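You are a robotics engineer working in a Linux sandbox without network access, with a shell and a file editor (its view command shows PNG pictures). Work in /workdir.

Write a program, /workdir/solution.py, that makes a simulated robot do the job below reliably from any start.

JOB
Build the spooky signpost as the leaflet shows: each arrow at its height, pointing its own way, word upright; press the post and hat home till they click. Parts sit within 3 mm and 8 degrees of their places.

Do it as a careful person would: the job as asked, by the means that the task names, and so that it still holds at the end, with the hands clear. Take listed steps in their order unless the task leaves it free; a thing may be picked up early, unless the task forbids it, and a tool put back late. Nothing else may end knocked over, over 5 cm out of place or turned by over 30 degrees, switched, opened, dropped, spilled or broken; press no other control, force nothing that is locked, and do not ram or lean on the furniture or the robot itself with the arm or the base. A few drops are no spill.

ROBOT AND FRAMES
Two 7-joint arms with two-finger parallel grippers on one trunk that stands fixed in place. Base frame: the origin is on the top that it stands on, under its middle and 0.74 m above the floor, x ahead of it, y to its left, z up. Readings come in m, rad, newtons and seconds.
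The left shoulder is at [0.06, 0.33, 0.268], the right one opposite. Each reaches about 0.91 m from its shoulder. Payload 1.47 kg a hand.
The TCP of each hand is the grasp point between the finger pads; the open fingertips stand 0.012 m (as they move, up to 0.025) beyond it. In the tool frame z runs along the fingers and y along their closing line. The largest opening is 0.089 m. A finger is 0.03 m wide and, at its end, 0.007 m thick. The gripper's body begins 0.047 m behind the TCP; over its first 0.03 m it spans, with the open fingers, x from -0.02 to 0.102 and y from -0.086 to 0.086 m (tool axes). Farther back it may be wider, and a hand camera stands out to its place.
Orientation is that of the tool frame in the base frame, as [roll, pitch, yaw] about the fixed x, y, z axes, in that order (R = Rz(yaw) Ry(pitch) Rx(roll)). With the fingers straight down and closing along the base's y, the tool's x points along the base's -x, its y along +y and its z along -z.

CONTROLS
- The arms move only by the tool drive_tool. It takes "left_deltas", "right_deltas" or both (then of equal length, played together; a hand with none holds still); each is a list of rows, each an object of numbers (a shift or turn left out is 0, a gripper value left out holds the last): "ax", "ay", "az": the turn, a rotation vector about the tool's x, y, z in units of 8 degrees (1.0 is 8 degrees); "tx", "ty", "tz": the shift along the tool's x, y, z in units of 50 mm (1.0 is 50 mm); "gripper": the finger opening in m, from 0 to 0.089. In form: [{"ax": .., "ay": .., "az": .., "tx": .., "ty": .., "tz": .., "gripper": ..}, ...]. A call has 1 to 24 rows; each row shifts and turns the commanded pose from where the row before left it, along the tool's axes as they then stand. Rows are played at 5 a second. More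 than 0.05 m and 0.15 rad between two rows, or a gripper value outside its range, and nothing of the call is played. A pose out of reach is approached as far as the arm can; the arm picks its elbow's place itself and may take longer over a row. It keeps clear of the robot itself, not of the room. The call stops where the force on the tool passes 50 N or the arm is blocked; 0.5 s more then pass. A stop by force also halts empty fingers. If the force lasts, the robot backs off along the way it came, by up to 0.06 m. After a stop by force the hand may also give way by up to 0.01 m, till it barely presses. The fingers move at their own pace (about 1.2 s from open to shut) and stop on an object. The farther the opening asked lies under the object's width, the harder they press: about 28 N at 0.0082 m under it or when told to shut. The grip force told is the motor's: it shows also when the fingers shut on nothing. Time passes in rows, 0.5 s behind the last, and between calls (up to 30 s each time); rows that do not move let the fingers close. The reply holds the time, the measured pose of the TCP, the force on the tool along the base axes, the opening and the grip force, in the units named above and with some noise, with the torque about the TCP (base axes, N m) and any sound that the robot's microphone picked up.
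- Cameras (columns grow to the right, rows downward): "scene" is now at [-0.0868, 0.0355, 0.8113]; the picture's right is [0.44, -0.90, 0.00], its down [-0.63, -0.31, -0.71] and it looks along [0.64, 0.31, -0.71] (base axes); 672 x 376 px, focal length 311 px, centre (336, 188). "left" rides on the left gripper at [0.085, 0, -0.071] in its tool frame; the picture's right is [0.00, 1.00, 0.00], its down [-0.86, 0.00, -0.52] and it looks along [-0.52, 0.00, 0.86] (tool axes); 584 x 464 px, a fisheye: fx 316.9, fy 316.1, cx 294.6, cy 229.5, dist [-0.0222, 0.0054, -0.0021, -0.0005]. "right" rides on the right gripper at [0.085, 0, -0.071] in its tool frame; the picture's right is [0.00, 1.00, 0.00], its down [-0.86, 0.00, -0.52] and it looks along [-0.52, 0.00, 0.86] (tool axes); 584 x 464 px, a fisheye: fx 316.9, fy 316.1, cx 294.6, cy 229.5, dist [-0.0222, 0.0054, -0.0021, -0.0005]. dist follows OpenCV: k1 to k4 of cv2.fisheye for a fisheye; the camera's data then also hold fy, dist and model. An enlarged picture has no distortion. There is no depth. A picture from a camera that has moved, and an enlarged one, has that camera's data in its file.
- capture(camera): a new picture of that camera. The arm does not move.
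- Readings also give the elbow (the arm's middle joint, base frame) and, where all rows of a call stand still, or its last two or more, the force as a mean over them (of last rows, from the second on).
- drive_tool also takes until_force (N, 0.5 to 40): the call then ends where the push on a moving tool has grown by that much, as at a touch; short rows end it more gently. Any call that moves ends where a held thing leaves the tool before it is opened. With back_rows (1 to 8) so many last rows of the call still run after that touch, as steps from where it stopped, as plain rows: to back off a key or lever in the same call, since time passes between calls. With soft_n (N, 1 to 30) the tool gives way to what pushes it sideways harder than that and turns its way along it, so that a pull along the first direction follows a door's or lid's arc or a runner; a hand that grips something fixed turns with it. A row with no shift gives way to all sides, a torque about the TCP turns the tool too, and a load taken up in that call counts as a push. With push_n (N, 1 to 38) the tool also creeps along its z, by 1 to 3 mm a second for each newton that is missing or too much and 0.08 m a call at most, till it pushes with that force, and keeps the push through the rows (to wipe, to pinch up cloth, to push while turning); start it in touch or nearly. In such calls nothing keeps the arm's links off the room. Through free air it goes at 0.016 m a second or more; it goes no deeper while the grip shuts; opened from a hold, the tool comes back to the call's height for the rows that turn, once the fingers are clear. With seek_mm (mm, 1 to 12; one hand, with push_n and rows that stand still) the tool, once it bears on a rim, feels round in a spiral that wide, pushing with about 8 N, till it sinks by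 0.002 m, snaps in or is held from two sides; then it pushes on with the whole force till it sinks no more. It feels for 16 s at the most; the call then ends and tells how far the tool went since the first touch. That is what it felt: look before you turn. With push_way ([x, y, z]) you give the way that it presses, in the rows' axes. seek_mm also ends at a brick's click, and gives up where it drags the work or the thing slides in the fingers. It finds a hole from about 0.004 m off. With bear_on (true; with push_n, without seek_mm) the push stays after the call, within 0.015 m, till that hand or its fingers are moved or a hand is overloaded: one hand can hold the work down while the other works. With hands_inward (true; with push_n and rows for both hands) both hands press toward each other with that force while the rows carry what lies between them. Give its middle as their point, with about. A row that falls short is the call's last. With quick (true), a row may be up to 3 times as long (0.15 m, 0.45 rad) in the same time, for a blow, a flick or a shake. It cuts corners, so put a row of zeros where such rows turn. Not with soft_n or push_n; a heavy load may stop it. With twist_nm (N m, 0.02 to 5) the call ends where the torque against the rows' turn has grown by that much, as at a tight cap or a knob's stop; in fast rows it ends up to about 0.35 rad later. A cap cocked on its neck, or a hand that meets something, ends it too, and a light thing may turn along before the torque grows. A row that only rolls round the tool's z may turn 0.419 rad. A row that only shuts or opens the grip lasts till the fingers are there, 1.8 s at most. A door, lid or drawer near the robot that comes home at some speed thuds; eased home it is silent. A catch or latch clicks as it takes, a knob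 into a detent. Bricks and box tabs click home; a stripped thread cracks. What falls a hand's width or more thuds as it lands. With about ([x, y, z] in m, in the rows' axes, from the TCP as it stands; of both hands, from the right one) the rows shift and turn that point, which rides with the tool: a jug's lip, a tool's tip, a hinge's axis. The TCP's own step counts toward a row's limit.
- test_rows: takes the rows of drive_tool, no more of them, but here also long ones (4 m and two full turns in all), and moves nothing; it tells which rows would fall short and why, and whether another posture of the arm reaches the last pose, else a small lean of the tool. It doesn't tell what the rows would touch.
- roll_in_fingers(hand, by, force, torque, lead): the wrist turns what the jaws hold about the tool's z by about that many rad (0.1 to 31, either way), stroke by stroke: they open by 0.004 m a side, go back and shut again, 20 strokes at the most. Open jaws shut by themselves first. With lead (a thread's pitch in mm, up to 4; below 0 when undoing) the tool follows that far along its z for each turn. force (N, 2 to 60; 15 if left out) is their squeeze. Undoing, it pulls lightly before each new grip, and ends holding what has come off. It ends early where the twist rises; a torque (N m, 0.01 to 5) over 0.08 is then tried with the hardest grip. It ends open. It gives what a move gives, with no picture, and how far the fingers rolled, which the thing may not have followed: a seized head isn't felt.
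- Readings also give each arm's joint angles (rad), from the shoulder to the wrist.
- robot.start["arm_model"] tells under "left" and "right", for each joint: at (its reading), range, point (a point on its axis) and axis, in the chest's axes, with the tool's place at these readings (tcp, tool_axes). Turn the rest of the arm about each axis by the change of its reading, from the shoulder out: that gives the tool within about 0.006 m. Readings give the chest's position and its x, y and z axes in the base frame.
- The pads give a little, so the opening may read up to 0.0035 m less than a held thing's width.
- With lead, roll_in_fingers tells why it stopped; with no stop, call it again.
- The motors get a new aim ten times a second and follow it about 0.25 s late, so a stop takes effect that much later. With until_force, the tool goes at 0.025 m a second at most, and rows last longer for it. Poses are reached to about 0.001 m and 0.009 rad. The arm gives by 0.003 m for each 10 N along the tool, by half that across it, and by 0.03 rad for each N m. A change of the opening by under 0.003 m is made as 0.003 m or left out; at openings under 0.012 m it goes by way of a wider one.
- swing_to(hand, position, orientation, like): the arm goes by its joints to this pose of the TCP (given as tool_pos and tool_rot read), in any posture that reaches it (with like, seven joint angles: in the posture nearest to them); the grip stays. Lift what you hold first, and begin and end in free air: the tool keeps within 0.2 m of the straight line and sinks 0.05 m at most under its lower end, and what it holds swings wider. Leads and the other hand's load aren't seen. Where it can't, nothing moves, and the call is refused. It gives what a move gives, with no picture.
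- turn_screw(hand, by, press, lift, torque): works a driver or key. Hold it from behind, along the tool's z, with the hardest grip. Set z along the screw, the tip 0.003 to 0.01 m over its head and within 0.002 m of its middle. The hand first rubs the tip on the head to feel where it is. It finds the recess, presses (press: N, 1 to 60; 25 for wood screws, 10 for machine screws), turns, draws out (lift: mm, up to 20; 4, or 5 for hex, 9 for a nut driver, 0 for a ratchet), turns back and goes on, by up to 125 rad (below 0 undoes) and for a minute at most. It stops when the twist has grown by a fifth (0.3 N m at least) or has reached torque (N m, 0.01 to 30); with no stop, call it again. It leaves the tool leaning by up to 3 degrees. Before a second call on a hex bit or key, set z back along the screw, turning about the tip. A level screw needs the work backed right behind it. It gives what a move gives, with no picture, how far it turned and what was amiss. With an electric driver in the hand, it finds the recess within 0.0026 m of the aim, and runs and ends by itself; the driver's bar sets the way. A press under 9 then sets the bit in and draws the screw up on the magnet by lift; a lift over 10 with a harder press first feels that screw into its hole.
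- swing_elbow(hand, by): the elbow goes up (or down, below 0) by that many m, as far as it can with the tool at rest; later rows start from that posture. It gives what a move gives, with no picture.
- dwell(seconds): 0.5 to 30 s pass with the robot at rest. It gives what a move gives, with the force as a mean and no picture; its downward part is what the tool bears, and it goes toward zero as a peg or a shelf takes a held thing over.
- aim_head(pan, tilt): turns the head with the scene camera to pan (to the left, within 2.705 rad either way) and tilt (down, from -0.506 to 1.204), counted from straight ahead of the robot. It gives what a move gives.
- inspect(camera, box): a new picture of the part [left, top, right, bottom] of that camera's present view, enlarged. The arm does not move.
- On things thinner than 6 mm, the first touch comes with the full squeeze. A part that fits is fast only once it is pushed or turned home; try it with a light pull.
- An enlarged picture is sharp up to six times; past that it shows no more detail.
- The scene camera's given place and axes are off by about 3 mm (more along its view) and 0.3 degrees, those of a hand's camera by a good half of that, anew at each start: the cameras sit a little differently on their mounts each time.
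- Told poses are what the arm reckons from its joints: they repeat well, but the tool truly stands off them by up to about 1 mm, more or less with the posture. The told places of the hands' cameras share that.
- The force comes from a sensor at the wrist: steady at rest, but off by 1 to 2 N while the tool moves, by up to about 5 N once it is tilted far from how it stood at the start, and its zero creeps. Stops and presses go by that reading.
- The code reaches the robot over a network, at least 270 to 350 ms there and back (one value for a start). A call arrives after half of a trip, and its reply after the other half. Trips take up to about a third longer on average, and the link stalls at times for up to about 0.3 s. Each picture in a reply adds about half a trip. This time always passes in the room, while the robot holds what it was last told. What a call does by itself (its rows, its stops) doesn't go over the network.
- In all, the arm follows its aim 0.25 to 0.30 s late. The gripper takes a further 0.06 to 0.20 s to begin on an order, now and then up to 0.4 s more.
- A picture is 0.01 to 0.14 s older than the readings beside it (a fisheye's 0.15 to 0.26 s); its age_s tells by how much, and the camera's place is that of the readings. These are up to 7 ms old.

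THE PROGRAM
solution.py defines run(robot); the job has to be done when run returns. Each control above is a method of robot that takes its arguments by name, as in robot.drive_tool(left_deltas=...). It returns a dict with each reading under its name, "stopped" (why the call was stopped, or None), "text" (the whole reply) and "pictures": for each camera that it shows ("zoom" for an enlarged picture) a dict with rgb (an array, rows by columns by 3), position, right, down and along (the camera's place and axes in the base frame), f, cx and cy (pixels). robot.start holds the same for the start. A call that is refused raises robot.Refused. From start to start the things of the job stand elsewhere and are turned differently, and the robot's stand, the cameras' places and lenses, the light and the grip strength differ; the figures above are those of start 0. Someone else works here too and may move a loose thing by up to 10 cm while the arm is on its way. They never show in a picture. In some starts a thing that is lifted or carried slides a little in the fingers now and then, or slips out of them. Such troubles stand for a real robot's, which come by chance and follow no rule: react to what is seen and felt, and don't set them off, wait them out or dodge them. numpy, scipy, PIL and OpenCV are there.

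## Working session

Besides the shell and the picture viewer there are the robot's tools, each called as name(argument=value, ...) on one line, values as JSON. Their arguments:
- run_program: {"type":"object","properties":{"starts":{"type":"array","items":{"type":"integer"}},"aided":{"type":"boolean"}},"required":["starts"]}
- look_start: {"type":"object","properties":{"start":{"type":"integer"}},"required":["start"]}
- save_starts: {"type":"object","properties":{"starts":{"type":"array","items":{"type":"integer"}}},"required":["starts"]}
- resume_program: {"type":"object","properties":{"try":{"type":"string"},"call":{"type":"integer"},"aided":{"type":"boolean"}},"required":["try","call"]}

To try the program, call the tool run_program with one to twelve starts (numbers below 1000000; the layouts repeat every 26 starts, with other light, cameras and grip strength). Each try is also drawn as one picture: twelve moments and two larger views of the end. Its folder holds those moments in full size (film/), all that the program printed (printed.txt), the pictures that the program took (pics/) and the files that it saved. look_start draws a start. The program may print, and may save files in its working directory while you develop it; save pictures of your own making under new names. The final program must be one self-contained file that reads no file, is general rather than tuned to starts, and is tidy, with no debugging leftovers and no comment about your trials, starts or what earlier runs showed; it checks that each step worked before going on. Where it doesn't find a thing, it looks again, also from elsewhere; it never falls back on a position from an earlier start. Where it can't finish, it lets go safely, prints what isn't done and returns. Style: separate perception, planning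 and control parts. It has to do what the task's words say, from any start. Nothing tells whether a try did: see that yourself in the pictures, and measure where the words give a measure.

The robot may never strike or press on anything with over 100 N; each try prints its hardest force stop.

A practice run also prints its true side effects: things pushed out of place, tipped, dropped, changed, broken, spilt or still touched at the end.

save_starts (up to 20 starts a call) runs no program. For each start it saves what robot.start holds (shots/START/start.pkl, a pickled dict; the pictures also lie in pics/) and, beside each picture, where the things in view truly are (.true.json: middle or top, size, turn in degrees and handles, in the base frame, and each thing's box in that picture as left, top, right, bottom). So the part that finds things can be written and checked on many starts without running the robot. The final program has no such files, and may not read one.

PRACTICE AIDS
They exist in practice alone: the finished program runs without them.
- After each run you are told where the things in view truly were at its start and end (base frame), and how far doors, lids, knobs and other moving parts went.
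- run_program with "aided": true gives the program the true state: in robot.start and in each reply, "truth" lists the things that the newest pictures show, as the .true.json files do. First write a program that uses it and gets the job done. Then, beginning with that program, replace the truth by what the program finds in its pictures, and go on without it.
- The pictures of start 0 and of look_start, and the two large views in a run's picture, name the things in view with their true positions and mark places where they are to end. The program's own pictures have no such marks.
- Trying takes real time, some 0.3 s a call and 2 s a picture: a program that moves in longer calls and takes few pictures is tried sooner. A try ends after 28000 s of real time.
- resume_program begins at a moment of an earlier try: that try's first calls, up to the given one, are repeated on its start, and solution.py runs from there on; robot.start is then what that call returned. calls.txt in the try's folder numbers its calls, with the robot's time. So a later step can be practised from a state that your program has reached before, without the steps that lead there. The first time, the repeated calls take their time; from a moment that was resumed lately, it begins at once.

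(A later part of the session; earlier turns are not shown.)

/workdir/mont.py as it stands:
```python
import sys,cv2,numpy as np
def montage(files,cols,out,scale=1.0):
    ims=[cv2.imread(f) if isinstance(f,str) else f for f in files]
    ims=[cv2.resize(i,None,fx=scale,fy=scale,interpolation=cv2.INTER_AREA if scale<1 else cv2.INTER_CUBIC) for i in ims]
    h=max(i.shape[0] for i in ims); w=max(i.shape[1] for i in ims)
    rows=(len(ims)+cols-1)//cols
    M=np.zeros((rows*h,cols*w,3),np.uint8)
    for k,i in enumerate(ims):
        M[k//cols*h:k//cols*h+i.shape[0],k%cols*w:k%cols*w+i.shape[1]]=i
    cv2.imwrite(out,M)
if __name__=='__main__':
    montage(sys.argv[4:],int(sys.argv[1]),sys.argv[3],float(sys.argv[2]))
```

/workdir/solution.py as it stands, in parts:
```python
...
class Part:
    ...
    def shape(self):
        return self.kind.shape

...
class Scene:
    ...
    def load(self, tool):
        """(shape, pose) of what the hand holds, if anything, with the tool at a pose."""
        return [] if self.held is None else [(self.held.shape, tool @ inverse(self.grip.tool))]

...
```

View /workdir/v/a.png

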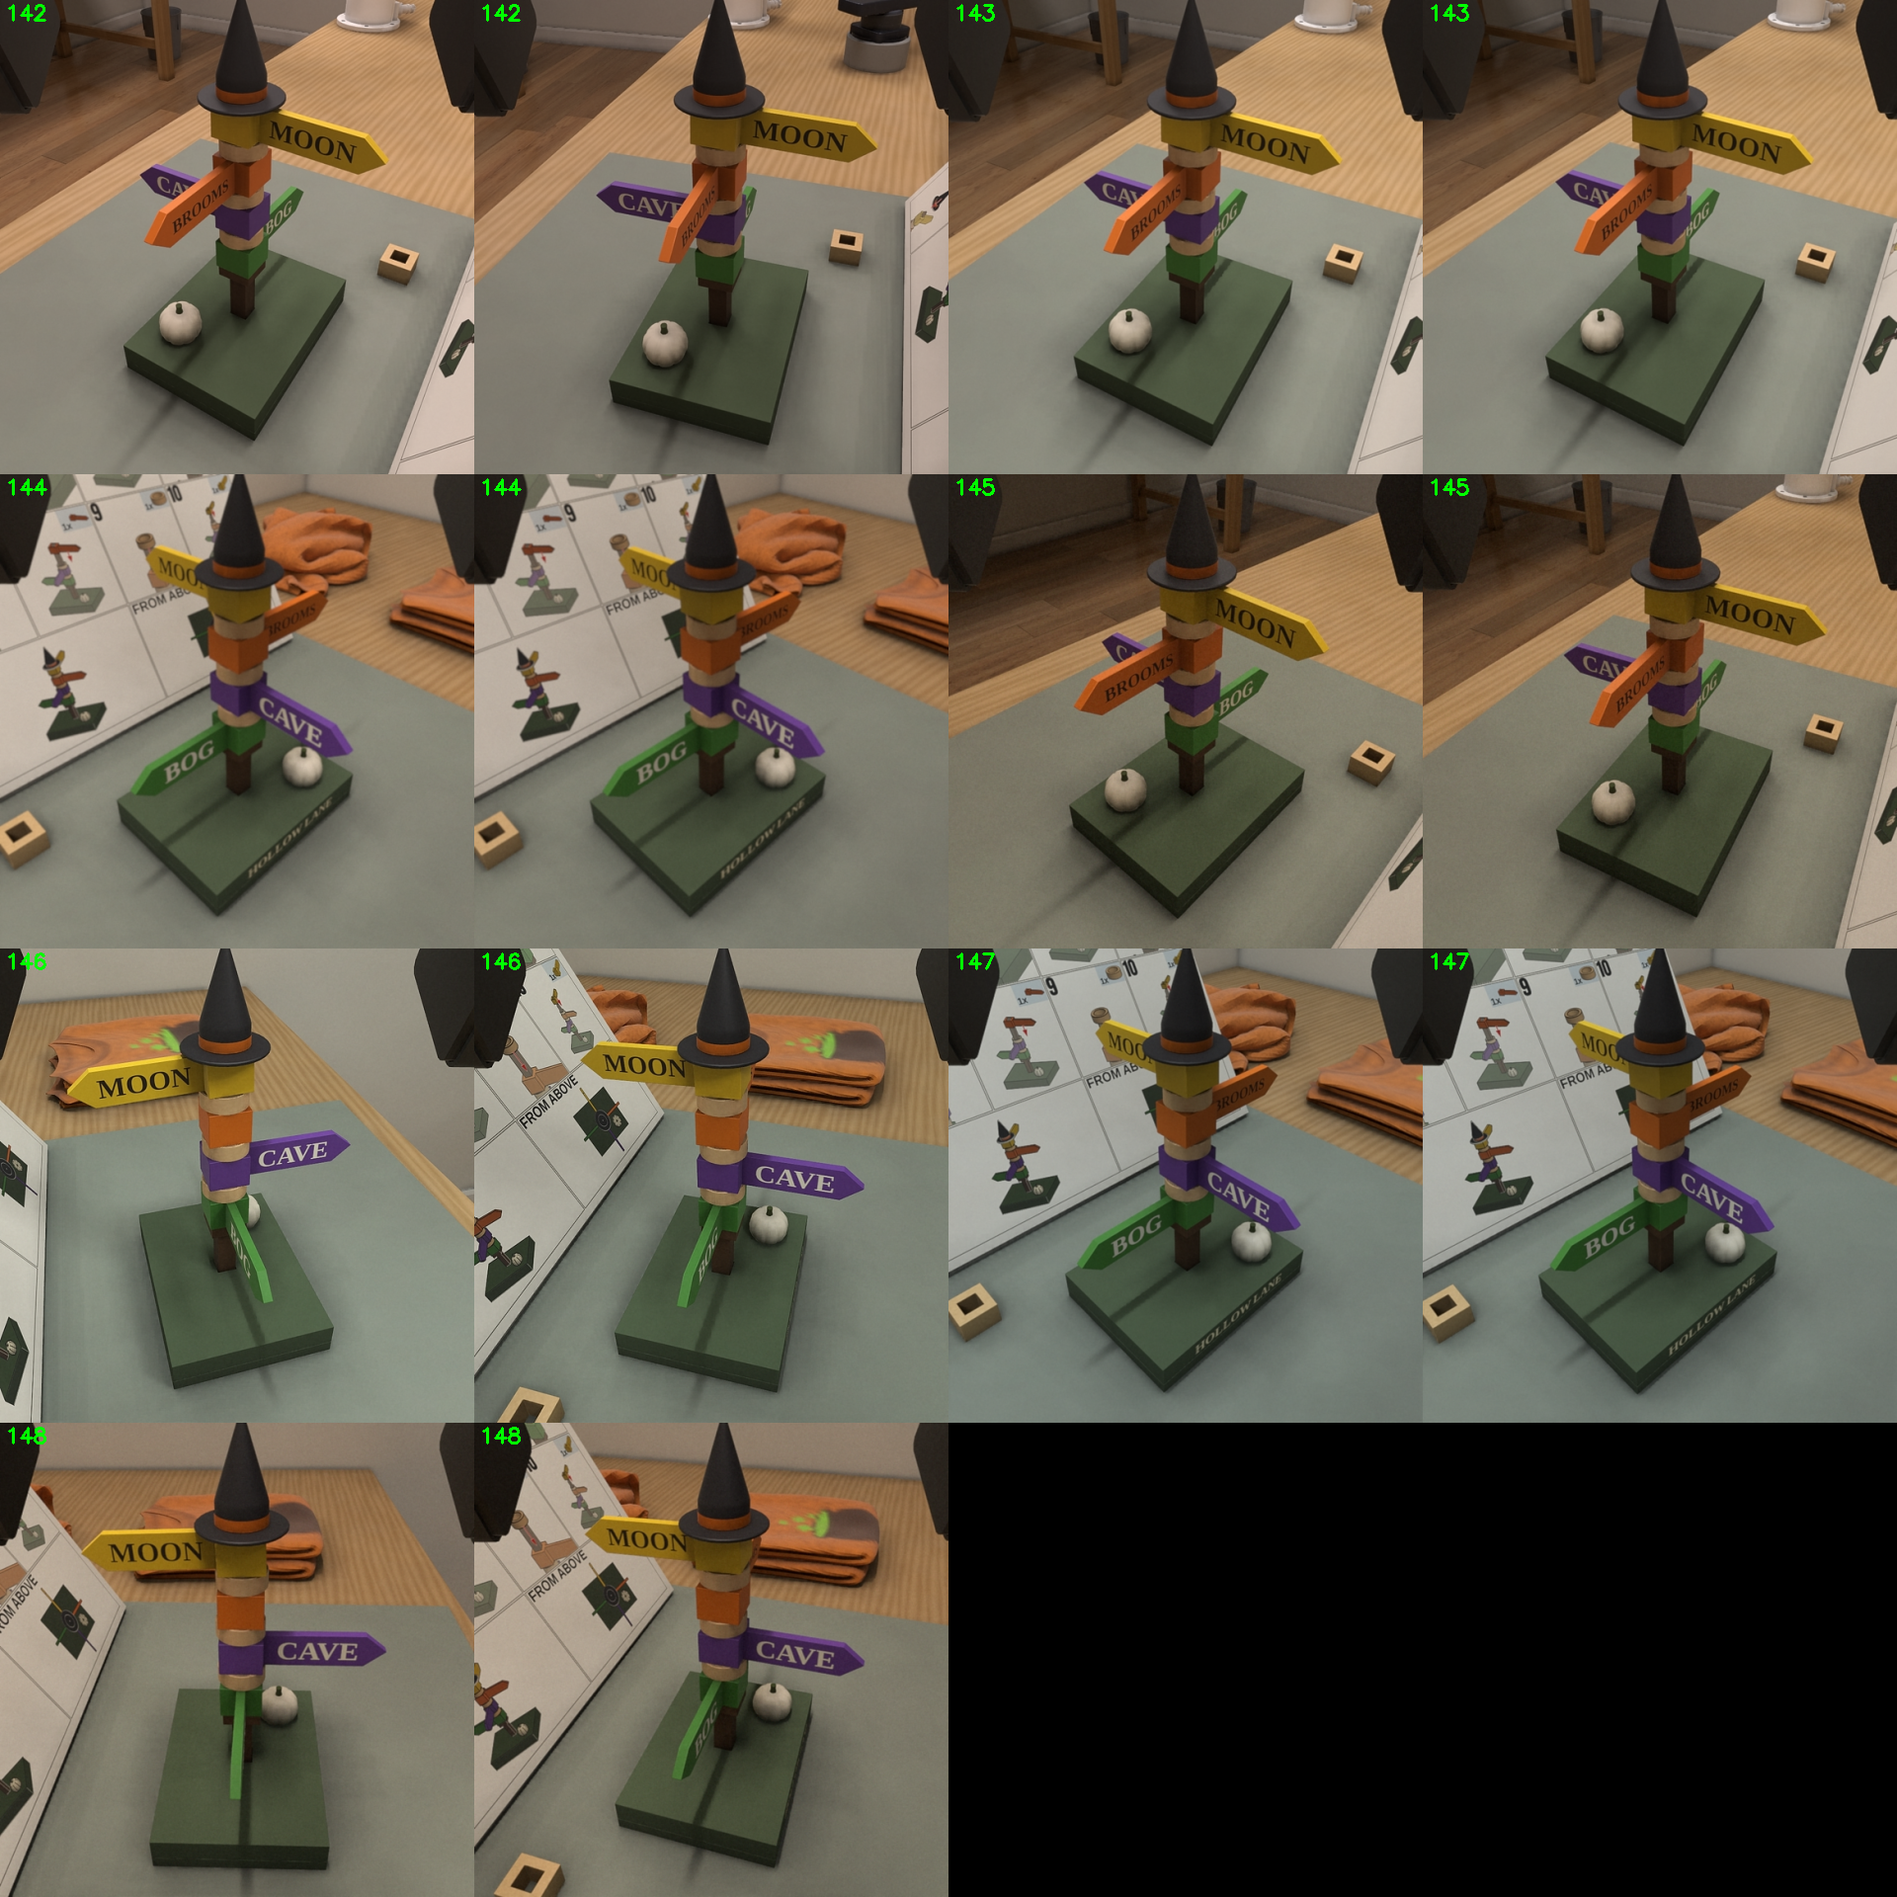

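View /workdir/v/b.png

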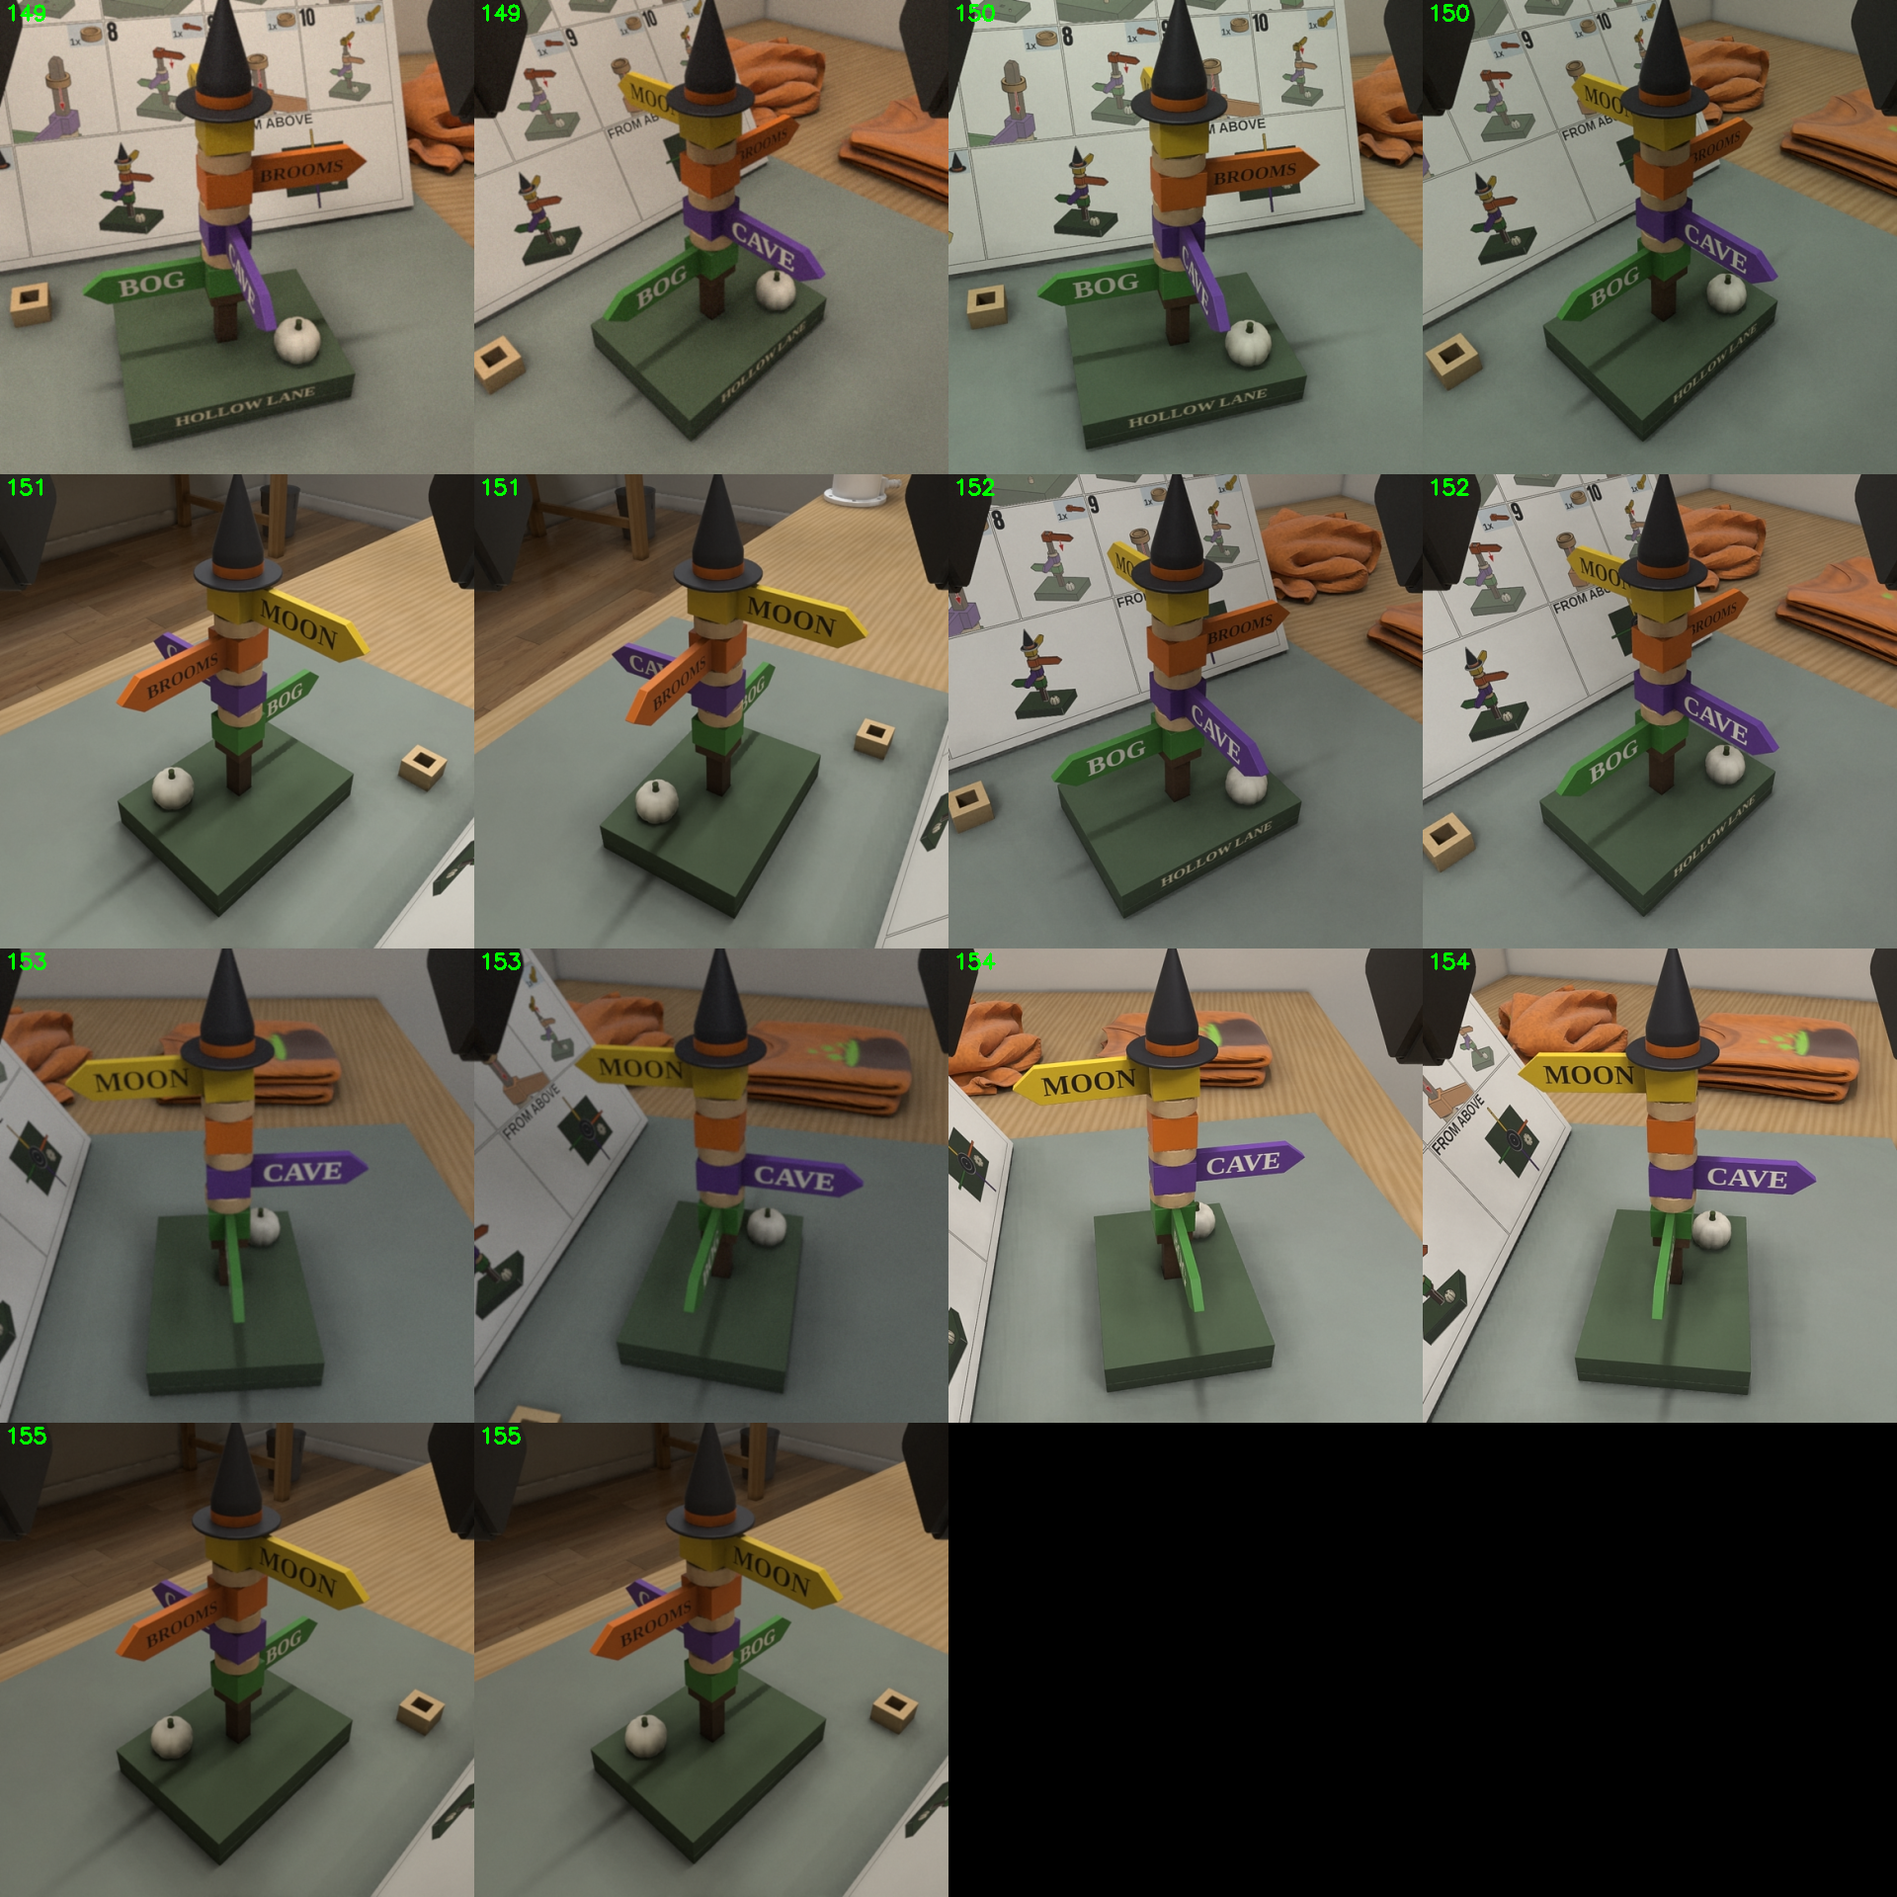

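```bash
cd /workdir && cat > checks2.py <<'EOF'
import sys,glob,cv2,json
from mont import montage
fs=[]
n=lambda p:int(p.split('/')[-1].split('_')[0])
for d in sys.argv[2:]:
    z=sorted(glob.glob(f'runs/{d}/pics/*_zoom.png'),key=n)
    ch=[b for a,b in zip(z,z[1:]) if n(b)==n(a)+1 and json.load(open(a[:-4]+'.json'))['along'][2]>-0.72]
    for f in ch[-11:-2]:
        im=cv2.rotate(cv2.imread(f),cv2.ROTATE_180)
        k=215/max(im.shape[:2]); im=cv2.resize(im,None,fx=k,fy=k,interpolation=cv2.INTER_AREA)
        cv2.putText(im,d[-3:]+':'+f.split('/')[-1][:3],(3,14),0,0.5,(0,255,0),1)
        fs.append(im)
montage(fs,9,sys.argv[1])
EOF
python checks2.py v/a.png 034_start146 034_start148 035_start153 035_start154 035_start155; cat runs/035_start150/printed.txt | cut -c1-200; grep -n "symmetr\|turns\b" solution.py | head -30
```

```text
The signpost is built.
130:    turns = np.arange(sides) * 2 * math.pi / sides
131:    circle = np.column_stack([np.cos(turns), np.sin(turns)]) * (1 - grooves * (1 - np.abs(np.sin(4 * turns))))[:, None]
260:    symmetry    how many turns about its axis leave it the same
261:    rests       the turns in which it can lie on a level top, upright first
265:    symmetry: int
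272:        return tipped(*np.arange(self.symmetry) * 360 / self.symmetry, axis=Z)
275:        return np.linalg.norm(turn_between(a, b)) if self.symmetry == 1 else angle(a[:3, 2], b[:3, 2])
279:        return np.arange(0, 360 / self.symmetry if rest[2, 2] > 0.99 else 360, 15) * DEG
290:def at_worst(turns, cost=30):
291:    return [(turn, cost) for turn in turns]
845:        turns, sags = (0, -4, 4, -8, 8), (0,)
847:        turns, sags = (np.arange(-44, 45, 2), (0, 6, 13, 20, 28)) if shape.long else (np.arange(-45, 46, 5), (0, 5))
848:    guesses = [shifted(turned(expected, Y * turn * DEG, pivot), down * sag * MM) for turn in turns for sag in sags]
854:    """How far the middle between the fingers lies off the tool's axis, by their mirror symmetry."""
974:        spot, turns = self.picture.on_level(peak, height), kind.headings(rest)
980:            turns = math.atan2(way[1], way[0]) + np.add.outer((0, 180), np.arange(-12, 13, 4)).ravel() * DEG
981:        return [self.scene.resting(kind.shape, pose(turn=Z * turn) @ rest, spot) for turn in turns]
1284:        turns = Posture(stops).roll + [bearing(tool[:3, 3]) for tool in stops]
1286:        rows = np.maximum(np.linalg.norm(ways, axis=2) / 0.02, np.abs(turns[:, None] - turns) / 0.14)
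1382:        for side in (1, -1) if kind.symmetry == 1 or pinch.axis is Z else (1,):
1519:        pick_bounds[these] = pose_costs(space, tools[these], width) + np.tile(np.abs(leans) / 8, part.kind.symmetry)
```

View /workdir/v/a.png

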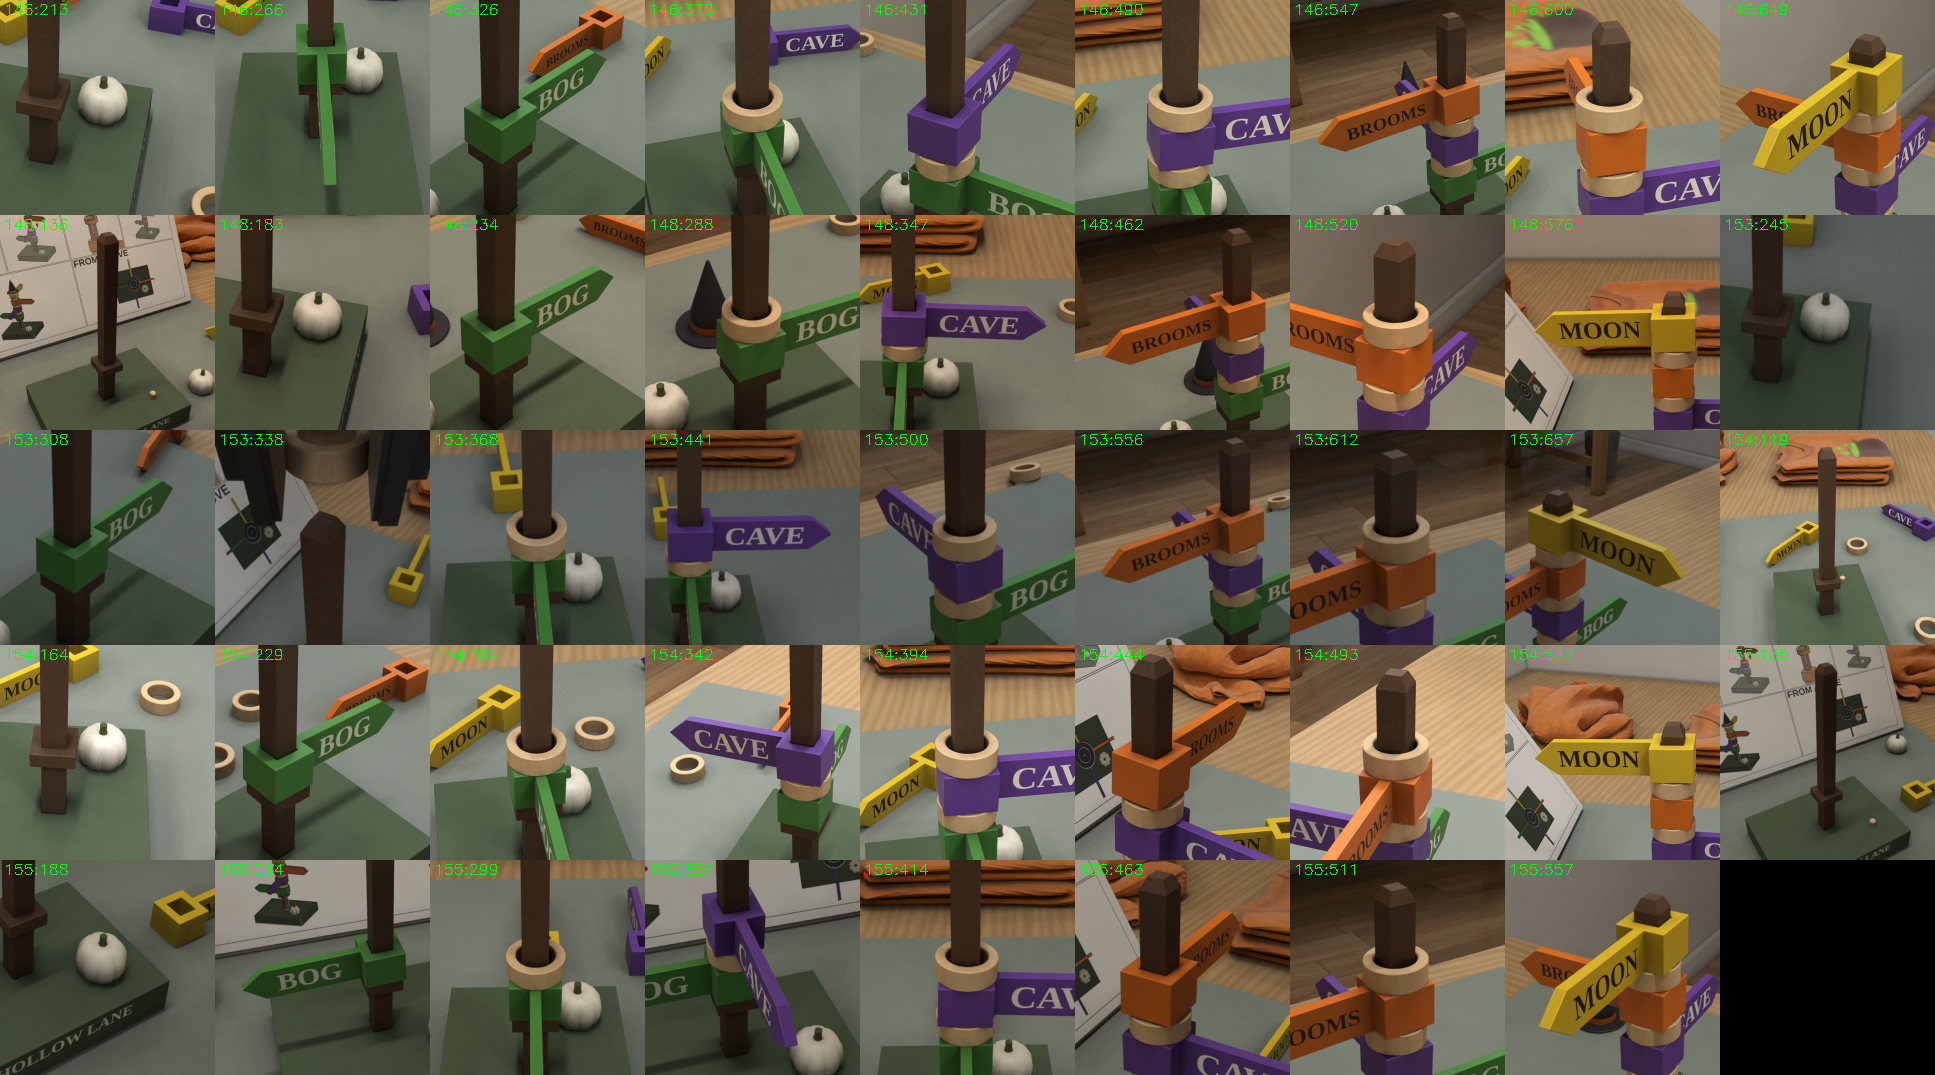

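```bash
cd /workdir && grep -n -i "click" solution.py; sed -n '/^class Job/,$p' solution.py; python - <<'EOF'
import glob,cv2
from mont import montage
n=lambda p:int(p.split('/')[-1].split('_')[0])
fs=[]
for f in sorted(glob.glob('runs/034_start146/pics/*_zoom.png'),key=n):
    if 215<=n(f)<=380:
        im=cv2.rotate(cv2.imread(f),cv2.ROTATE_180); k=230/max(im.shape[:2]); im=cv2.resize(im,None,fx=k,fy=k,interpolation=cv2.INTER_AREA)
        cv2.putText(im,str(n(f)),(3,14),0,0.5,(0,255,0),1); fs.append(im)
montage(fs,8,'v/a.png')
EOF
```

```text
341:    clicks: bool = False
366:    return [Part('post', POSTS, 'brown', pose(Z * POST_FOOT), 14 * MM, clicks=True),
375:            on_post('hat', HATS, 'black', 177, clicks=True)]
1399:    slide = 0 if part.clicks else max(0, part.entry - 16 * MM)
1400:    return Target(poses, np.zeros(len(poses)), part.entry, slide, final=True, tilt_cost=3 if part.clicks else 0.7)
1671:    clicked     whether a catch has been heard to take
1676:        self.clicked, self.finger_error = False, np.eye(4)
1692:        for sound in re.findall('snap|click|pop', str(reading.get('heard'))):
1693:            self.clicked = sound != 'pop'
1795:        while self.height > height + 0.8 * MM and not self.clicked:
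1817:        """Presses down harder and harder till there is a click or the force is as high as it may be."""
1821:            if self.clicked or force[2] > 44 or not self.travel([shifted(self.aim, -Z * stride)]):
2071:        perhaps_home, part.done, self.hand.clicked = part.done, False, False
2103:            part.done = offset < 2.5 * MM and turn < 6 * DEG and self.hand.clicked >= part.clicks
2105:                part.pose = goal if part.clicks else frame(goal[:3, 3], part.pose[:3, 0], Z)
2162:        if part.clicks and distance(part.pose, scene.goal(part)) < part.entry - 3 * MM:
2195:        """Lowers the held part, pressing it home if it is one that clicks; tells whether it can be let go."""
2209:        if not hand.clicked and not self.has_entered(place, depth):
2212:        if part.clicks:
class Job:
    """Fetches, fits and checks the parts in the leaflet's order."""

    def __init__(self, robot):
        self.robot, self.scene = robot, Scene()
        self.hand = Hand(robot, 'left')
        self.scout = Scout(self.hand, self.scene)

    def build(self):
        scene, step = self.scene, 'the kit'
        try:
            self.park_right_arm()
            self.hand.set_opening(WIDE_OPEN)
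            self.scout.find_kit()
            for part in [*scene.parts, scene.pumpkin]:
                step = f'the {part.name}'
                self.complete(part)
        except (Trouble, self.robot.Refused) as trouble:
            print(f'Giving up on {step}: {trouble}.')
        self.leave()
        missing = [part.name for part in scene.parts if not part.done]
        print('Not done: ' + ', '.join(missing) + '.' if missing else 'The signpost is built.')

    def park_right_arm(self):
        right = Hand(self.robot, 'right')
        up = shifted(right.tool, Z * max(0, PARKING[2] - right.height))
        stops = [*np.linspace(right.tool[:3, 3], up[:3, 3], 6), *np.linspace(up[:3, 3], PARKING, 18)]
        right.travel([shifted(up, stop - up[:3, 3]) for stop in stops])

    def complete(self, part):
        """Brings a part onto its seat, or makes sure that it still is there, trying anew when a step fails."""
        scene = self.scene
        perhaps_home, part.done, self.hand.clicked = part.done, False, False
        for _ in range(ATTEMPTS):
            try:
                self.put_down()
                self.clear_hand()
                if perhaps_home and self.check(part):
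                    return
                perhaps_home = False
                to_seat = self.grasp(part)
                perhaps_home = True
                perhaps_home = self.fit(part, to_seat)
            except Hopeless:
                raise
            except Trouble as trouble:
                print(f'The {part.name}: {trouble}.')
                if isinstance(trouble, Slipped):
                    scene.held = part.pose = None
        raise Hopeless('too many attempts have failed')

    def clear_hand(self):
        """Draws the empty hand away from the things and opens it wide."""
        path = way_out(Space(self.scene), self.hand.tool, self.hand.opening)
        if path:
            self.hand.follow(path)
        self.hand.set_opening(WIDE_OPEN)

    def check(self, part):
        """Looks whether the part is home."""
        part.pose = self.scout.look_at_seat(part)
        if part.pose is not None:
            goal = self.scene.goal(part)
            offset, turn = distance(part.pose, goal), part.kind.turn_apart(part.pose, goal)
            part.done = offset < 2.5 * MM and turn < 6 * DEG and self.hand.clicked >= part.clicks
            if part.done:
                part.pose = goal if part.clicks else frame(goal[:3, 3], part.pose[:3, 0], Z)
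        return part.done

    def shove(self, part):
        """Pushes a part away from where it cannot be gripped."""
        hand = self.hand
        start, shift = plan_shove(self.scene, part)
        hand.set_opening(0)
        self.scout.go(backed(start, HOVER))
        hand.settle(backed(start, HOVER))
        if hand.feel(start[:3, 2] * HOVER, 5 * MM):
            hand.feel(shift, 5 * MM)
            moved = apply(part.pose, part.shape.middle) + (hand.tool - start)[:3, 3] - 4 * MM * unit(shift)
            part.pose = self.scene.resting(part.shape, part.pose, moved)
        hand.move(backed(shifted(hand.tool, -2 * MM * unit(shift)), HOVER))

    def approach(self, part):
        """Finds a part and takes the hand to where it can reach for it; gives the pick."""
        scene = self.scene
        earlier = self.scout.look_closely(part)
        pick = choose_pick(scene, part) if part.fumbles < 3 else None
        if pick is None:
            part.fumbles = 0
            self.shove(part)
            raise Trouble('it could not be gripped where it lay')
        part.fumbles += 1
        if Space(scene).free_gap(backed(pick.tool, HOVER), WIDE_OPEN) < 15 * MM:
            self.hand.set_opening(pick.opening)
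        self.scout.go(backed(pick.tool, HOVER))
        self.scout.look_again(part, earlier)
        pick = choose_pick(scene, part, near=pick.tool)
        if pick is None:
            raise Trouble('there is no room to grip it')
        return pick

    def grasp(self, part):
        """Finds a part and grips it; tells whether the grip is meant for its seat."""
        hand, scene, pick = self.hand, self.scene, self.approach(part)
        hand.set_opening(pick.opening)
        self.scout.go(backed(pick.tool, HOVER))
        hand.settle(backed(pick.tool, HOVER))
        reached = hand.feel(pick.tool[:3, 2] * (HOVER - 2 * MM), 5 * MM)
        if reached:
            hand.settle(pick.tool)
            hand.set_opening(pick.grip.width - 9 * MM)
        if not reached or abs(hand.opening - pick.grip.width) > 3.5 * MM:
            hand.set_opening(pick.opening)
            hand.move(backed(pick.tool, HOVER))
            raise Trouble('the fingers did not get hold of it' if reached else 'something is in the way of the fingers')
        missed = apply(inverse(pick.tool), hand.tool[:3, 3]) * (1, 0, 1)
        scene.held, scene.grip = part, Grip(pick.grip.tool @ pose(missed), hand.opening)
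        part.taken_from, part.misses, part.fumbles = [*part.taken_from, part.pose], 0, 0
        return pick.final

    def fit(self, part, to_seat):
        """Takes the gripped part to its seat and tells so, or puts it down where it can be gripped better."""
        hand, scene = self.hand, self.scene
        if part.clicks and distance(part.pose, scene.goal(part)) < part.entry - 3 * MM:
            hand.tare()
            hand.press()
            self.let_go(scene.goal(part))
            return True
        up, away = lifted(hand.tool, scene.lift(part))
        part.pose = None
        hand.follow(sweep(hand.tool, up, 10 * MM) + sweep(up, away, 15 * MM))
        seen = self.scout.look_at_load() is not None
        for attempt in range(10):
            place = plan_delivery(scene, to_seat=to_seat and seen and attempt < 7)
            self.scout.go(standoff(scene, place))
            planned = place.part @ scene.grip.tool
            seen = self.scout.look_at_load() is not None
            if place.target.final and not (seen and self.aim_at_seat(place)):
                continue
            goal = place.part @ scene.grip.tool
            as_planned = distance(goal, planned) < 4 * MM and np.linalg.norm(turn_between(goal, planned)) < 3 * DEG
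            if as_planned and self.lower(place):
                self.let_go(shifted(place.part, Z * place.slide))
                return place.target.final
        raise Trouble('it could not be put down')

    def aim_at_seat(self, place):
        """Corrects a place by what is seen of the signpost; tells whether that stood about where it was expected."""
        scene, before = self.scene, self.scene.base
        if not self.scout.look_at_mouth(scene.held):
            self.scout.look_at_signpost(scene.held)
            return False
        place.part = scene.base @ inverse(before) @ place.part
        return True

    def lower(self, place):
        """Lowers the held part, pressing it home if it is one that clicks; tells whether it can be let go."""
        hand, part, goal, entry = self.hand, self.scene.held, place.part @ self.scene.grip.tool, place.target.entry
        start = shifted(goal, Z * (entry + 14 * MM))
        hand.move(start)
        hand.settle(shifted(goal, Z * (entry + 4 * MM)))
        hand.tare()
        mouth, end, depth = goal[2, 3] + entry, goal[2, 3] + place.slide, min(10 * MM, entry / 2)
        free = hand.ease_down(max(end, mouth - 12 * MM), 4 * MM)
        if not free and place.target.final and hand.height > mouth - depth:
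            free = hand.peck() and hand.ease_down(max(end, mouth - 12 * MM), 4 * MM)
        if free:
            hand.ease_down(end, 25 * MM)
        if not place.target.final:
            return True
        if not hand.clicked and not self.has_entered(place, depth):
            hand.move(shifted(hand.tool, Z * (start[2, 3] - hand.height)), 5 * MM)
            return False
        if part.clicks:
            hand.press()
        return True

    def has_entered(self, place, depth):
        """Looks whether the held part is in line with its seat and at least so deep in."""
        seen = self.scout.look_at_load()
        held = self.scene.load(self.hand.tool)[0][1] if seen is None else seen
        offset = apply(inverse(place.part), held[:3, 3])
        return np.linalg.norm(offset[:2]) < 4.5 * MM and offset[2] < place.target.entry - depth

    def let_go(self, place):
        scene = self.scene
        self.hand.set_opening(released(scene.grip.width))
        scene.held.pose, scene.held = place, None

    def put_down(self):
        """Sets what is still held down on the mat or, where there is no way to it, on what lies below."""
        if self.scene.held is not None:
            with contextlib.suppress(Trouble):
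                self.scout.go(standoff(self.scene, plan_delivery(self.scene, to_seat=False)))
            with contextlib.suppress(Slipped):
                self.hand.feel(-Z * self.hand.height, 5 * MM)
            self.let_go(None)

    def leave(self):
        """Takes the empty hand up and away."""
        try:
            self.put_down()
            if self.scene.board is not None:
                self.clear_hand()
                self.scout.go(raised(self.hand.tool, 0.3))
        except (Trouble, self.robot.Refused) as trouble:
            print(f'The hand could not be taken away: {trouble}.')


def run(robot):
    Job(robot).build()
```

View /workdir/v/a.png

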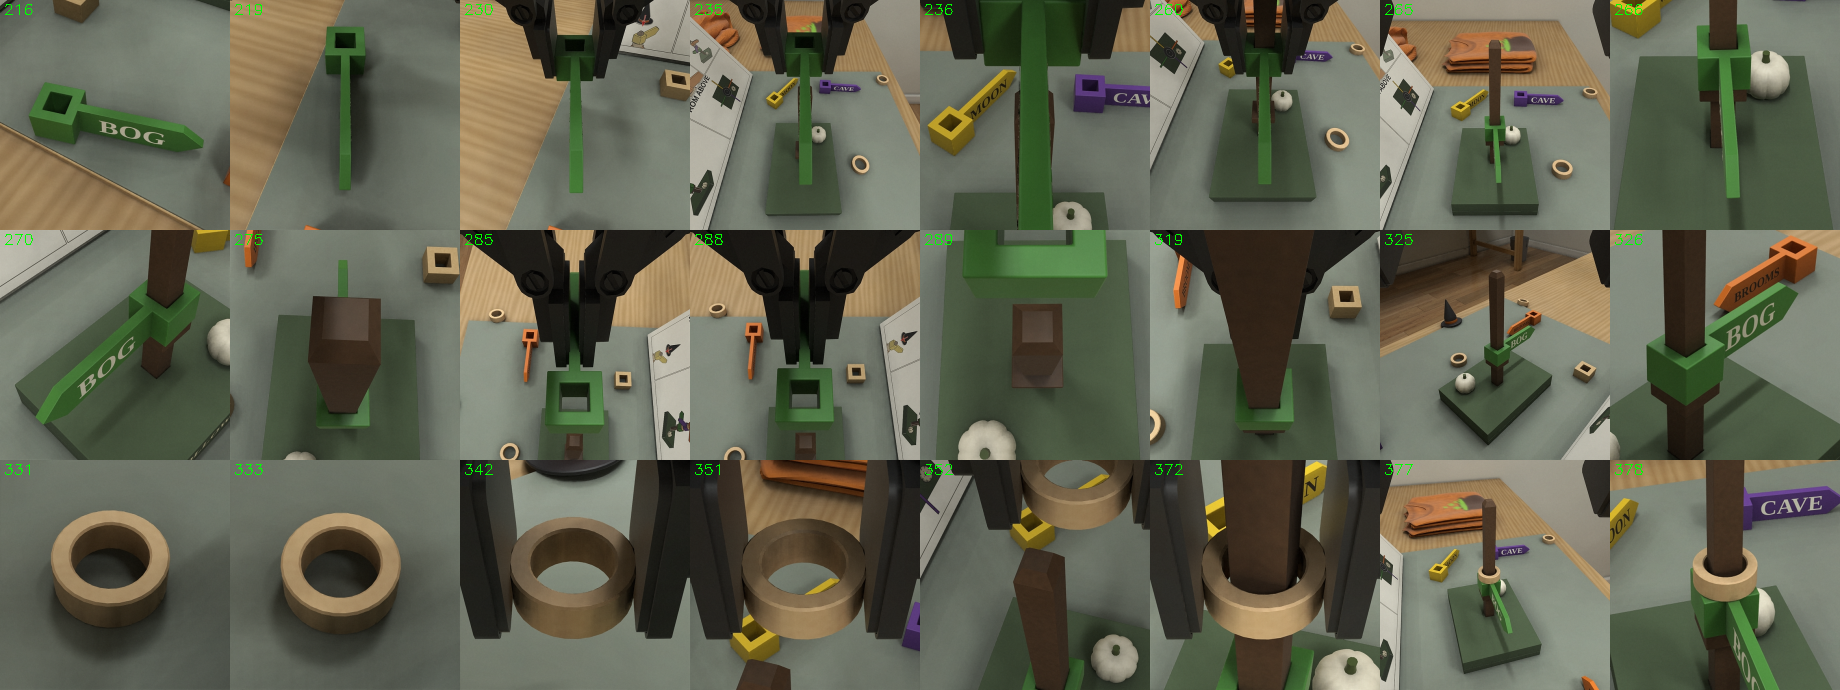

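```bash
cd /workdir && cat > measure.py <<'EOF'
import numpy as np
# start: base(x,y,yaw) pumpkin green purple orange yellow (x,y,z,yaw) rings post hat, mm / degrees, as reported
D={
142:[(516,391,43),(560,399,41),(491,368,82,-138),(538,366,112,-48),(541,414,142,43),(493,415,171,133),(516,390,97),(517,390,127),(515,390,157),(516,391,103,43),(516,391,209)],
143:[(540,404,46),(584,416,41),(517,380,82,-134),(564,381,112,-44),(563,429,142,47),(516,428,171,136),(541,405,97),(540,405,127),(540,405,157),(540,404,103,46),(540,404,209)],
144:[(523,406,45),(567,415,41),(499,382,82,-135),(547,381,112,-46),(547,429,142,45),(499,430,171,135),(524,405,97),(523,405,127),(523,405,157),(523,406,103,45),(523,406,209)],
145:[(542,417,48),(585,429,41),(519,392,82,-132),(567,395,112,-42),(564,442,142,48),(516,440,171,138),(542,417,97),(542,417,127),(542,417,157),(542,417,103,48),(542,417,209)],
146:[(568,406,46),(612,417,41),(544,382,82,-135),(592,382,112,-45),(591,430,142,46),(544,430,171,136),(568,406,97),(568,406,127),(567,406,157),(568,406,103,46),(568,406,209)],
147:[(565,416,44),(609,426,41),(541,392,82,-136),(589,392,112,-46),(589,439,142,44),(542,440,171,134),(565,415,97),(566,415,127),(566,417,157),(565,416,103,44),(565,416,209)],
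148:[(580,405,43),(623,414,41),(554,382,82,-137),(603,381,112,-47),(604,428,142,43),(556,430,171,133),(579,405,97),(579,406,127),(580,405,157),(580,405,103,43),(580,405,209)],
149:[(526,403,45),(570,413,41),(501,379,82,-135),(550,379,112,-45),(549,427,142,45),(501,427,171,135),(526,404,97),(526,403,127),(526,403,157),(526,403,103,45),(526,403,209)],
150:[(564,408,45),(607,417,41),(540,384,82,-135),(587,384,112,-45),(587,431,142,45),(539,431,171,135),(563,408,97),(563,408,127),(564,407,157),(564,408,103,-135),(564,408,209)],
151:[(551,400,45),(595,410,41),(527,376,82,-135),(575,376,112,-45),(575,424,142,45),(527,424,171,135),(550,401,97),(551,400,127),(551,400,157),(551,400,103,45),(551,400,209)],
152:[(567,396,47),(610,407,41),(543,372,82,-134),(591,373,112,-44),(590,420,142,47),(542,419,171,137),(567,396,97),(567,396,127),(566,396,157),(567,396,103,137),(567,396,209)],
153:[(553,429,49),(597,441,41),(531,403,82,-131),(579,407,112,-41),(576,454,142,49),(528,451,171,139),(554,429,97),(554,429,127),(553,428,157),(553,429,103,49),(553,429,209)],
154:[(526,398,54),(568,415,41),(507,371,82,-126),(554,379,112,-36),(546,426,142,55),(499,418,171,145),(527,399,97),(527,398,127),(526,398,157),(526,398,103,54),(526,398,209)],
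155:[(564,419,46),(607,430,41),(540,395,82,-134),(588,395,112,-44),(587,443,142,46),(539,442,171,136),(564,419,97),(564,418,127),(564,419,157),(564,419,103,46),(564,419,209)]}
G=[(38,-24,41),(-34,0,82,180),(0,-34,112,-90),(34,0,142,0),(0,34,171,90),(0,0,97),(0,0,127),(0,0,157),(0,0,103,0),(0,0,209)]
for s,(b,*P) in D.items():
    c,n=np.cos(np.radians(b[2])),np.sin(np.radians(b[2])); d=[];a=[]
    for k,(p,g) in enumerate(zip(P,G)):
        x,y=p[0]-b[0],p[1]-b[1]
        d.append(np.linalg.norm([c*x+n*y-g[0],-n*x+c*y-g[1],p[2]-g[2]]))
        if len(g)>3:
            m=90 if k==8 else 360
            a.append(abs((p[3]-b[2]-g[3]+m/2)%m-m/2))
    print(s,'worst %.1f mm, %d deg'%(max(d),max(a)))
EOF
python measure.py; sed -n 60,75p runs/034_start146/calls.txt | cut -c1-200; sed -n '/def look_at_seat/,/^class Job/p' solution.py
```

```text
142 worst 1.4 mm, 1 deg
143 worst 1.4 mm, 1 deg
144 worst 1.4 mm, 1 deg
145 worst 0.8 mm, 0 deg
146 worst 1.0 mm, 1 deg
147 worst 1.4 mm, 0 deg
148 worst 1.4 mm, 0 deg
149 worst 1.0 mm, 0 deg
150 worst 1.5 mm, 0 deg
151 worst 1.4 mm, 0 deg
152 worst 1.2 mm, 1 deg
153 worst 1.3 mm, 0 deg
154 worst 1.4 mm, 1 deg
155 worst 1.0 mm, 0 deg
60 114.9 s drive_tool
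61 117.2 s drive_tool
62 118.2 s drive_tool
63 118.5 s inspect
64 121.5 s drive_tool
65 123.2 s drive_tool
66 124.2 s drive_tool
67 124.5 s inspect
68 125.4 s inspect
69 126.9 s drive_tool
70 128.1 s drive_tool
71 129.5 s drive_tool
72 131.1 s drive_tool
73 132.5 s drive_tool
74 134.3 s drive_tool
75 135.7 s drive_tool
    def look_at_seat(self, part):
        """The part's pose if it is seen on its seat or on the way down to it."""
        scene, used = self.scene, []
        for _ in range(2):
            whole = self.look_at_signpost(part, used)
            goal, others = scene.goal(part), scene.things(part)
            close = self.zoom(apply(goal, part.shape.cloud), 12 * MM)
            fit = locate(close, part.shape, [goal @ spin for spin in seen_spins(part.kind)], 0, THREADED, others)
            if fit.score < 0.6:
                guesses = [shifted(goal, Z * height) for height in np.arange(2 * MM, part.entry + 5 * MM, 2 * MM)]
                fit = best_fit([fit, locate(whole, part.shape, guesses, 2 * MM, THREADED, others)])
            if fit.score > SURE:
                return fit.pose
            used.append(self.hand.tool)
        return None


class Job:
```

```bash
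cd /workdir && cat > refits.py <<'EOF'
import glob,json,cv2,numpy as np,sys
from mont import montage
n=lambda p:int(p.split('/')[-1].split('_')[0])
rows=[]
for d in sorted(glob.glob('runs/03[345]_start*')):
    z=sorted(glob.glob(d+'/pics/*_zoom.png'),key=n)
    J={f:json.load(open(f[:-4]+'.json')) for f in z}
    pairs=[(a,b) for a,b in zip(z,z[1:]) if n(b)==n(a)+1]
    ch=[b for a,b in pairs if J[a]['f']<900 and J[a]['along'][2]>-0.8]
    print(d[-3:],len(pairs),len(ch))
    if len(ch)>11:
        r=[]
        for f in ch:
            im=cv2.rotate(cv2.imread(f),cv2.ROTATE_180); im=cv2.resize(im,(120,120),interpolation=cv2.INTER_AREA)
            cv2.putText(im,d[-3:]+':'+str(n(f)),(3,12),0,0.4,(0,255,0),1); r.append(im)
        rows+= (r+[np.zeros((120,120,3),np.uint8)]*16)[:16]
montage(rows,16,'v/a.png')
EOF
python refits.py | tr '\n' ';'
```

```text
130 33 11;131 29 13;132 43 15;133 50 19;134 30 12;135 34 12;136 30 12;137 38 13;138 28 13;139 44 14;140 29 12;141 29 13;142 30 12;143 29 13;144 37 12;145 29 11;146 31 15;147 38 13;148 28 11;149 29 11;150 30 11;151 28 10;152 37 14;153 33 11;154 29 11;155 29 12;
```

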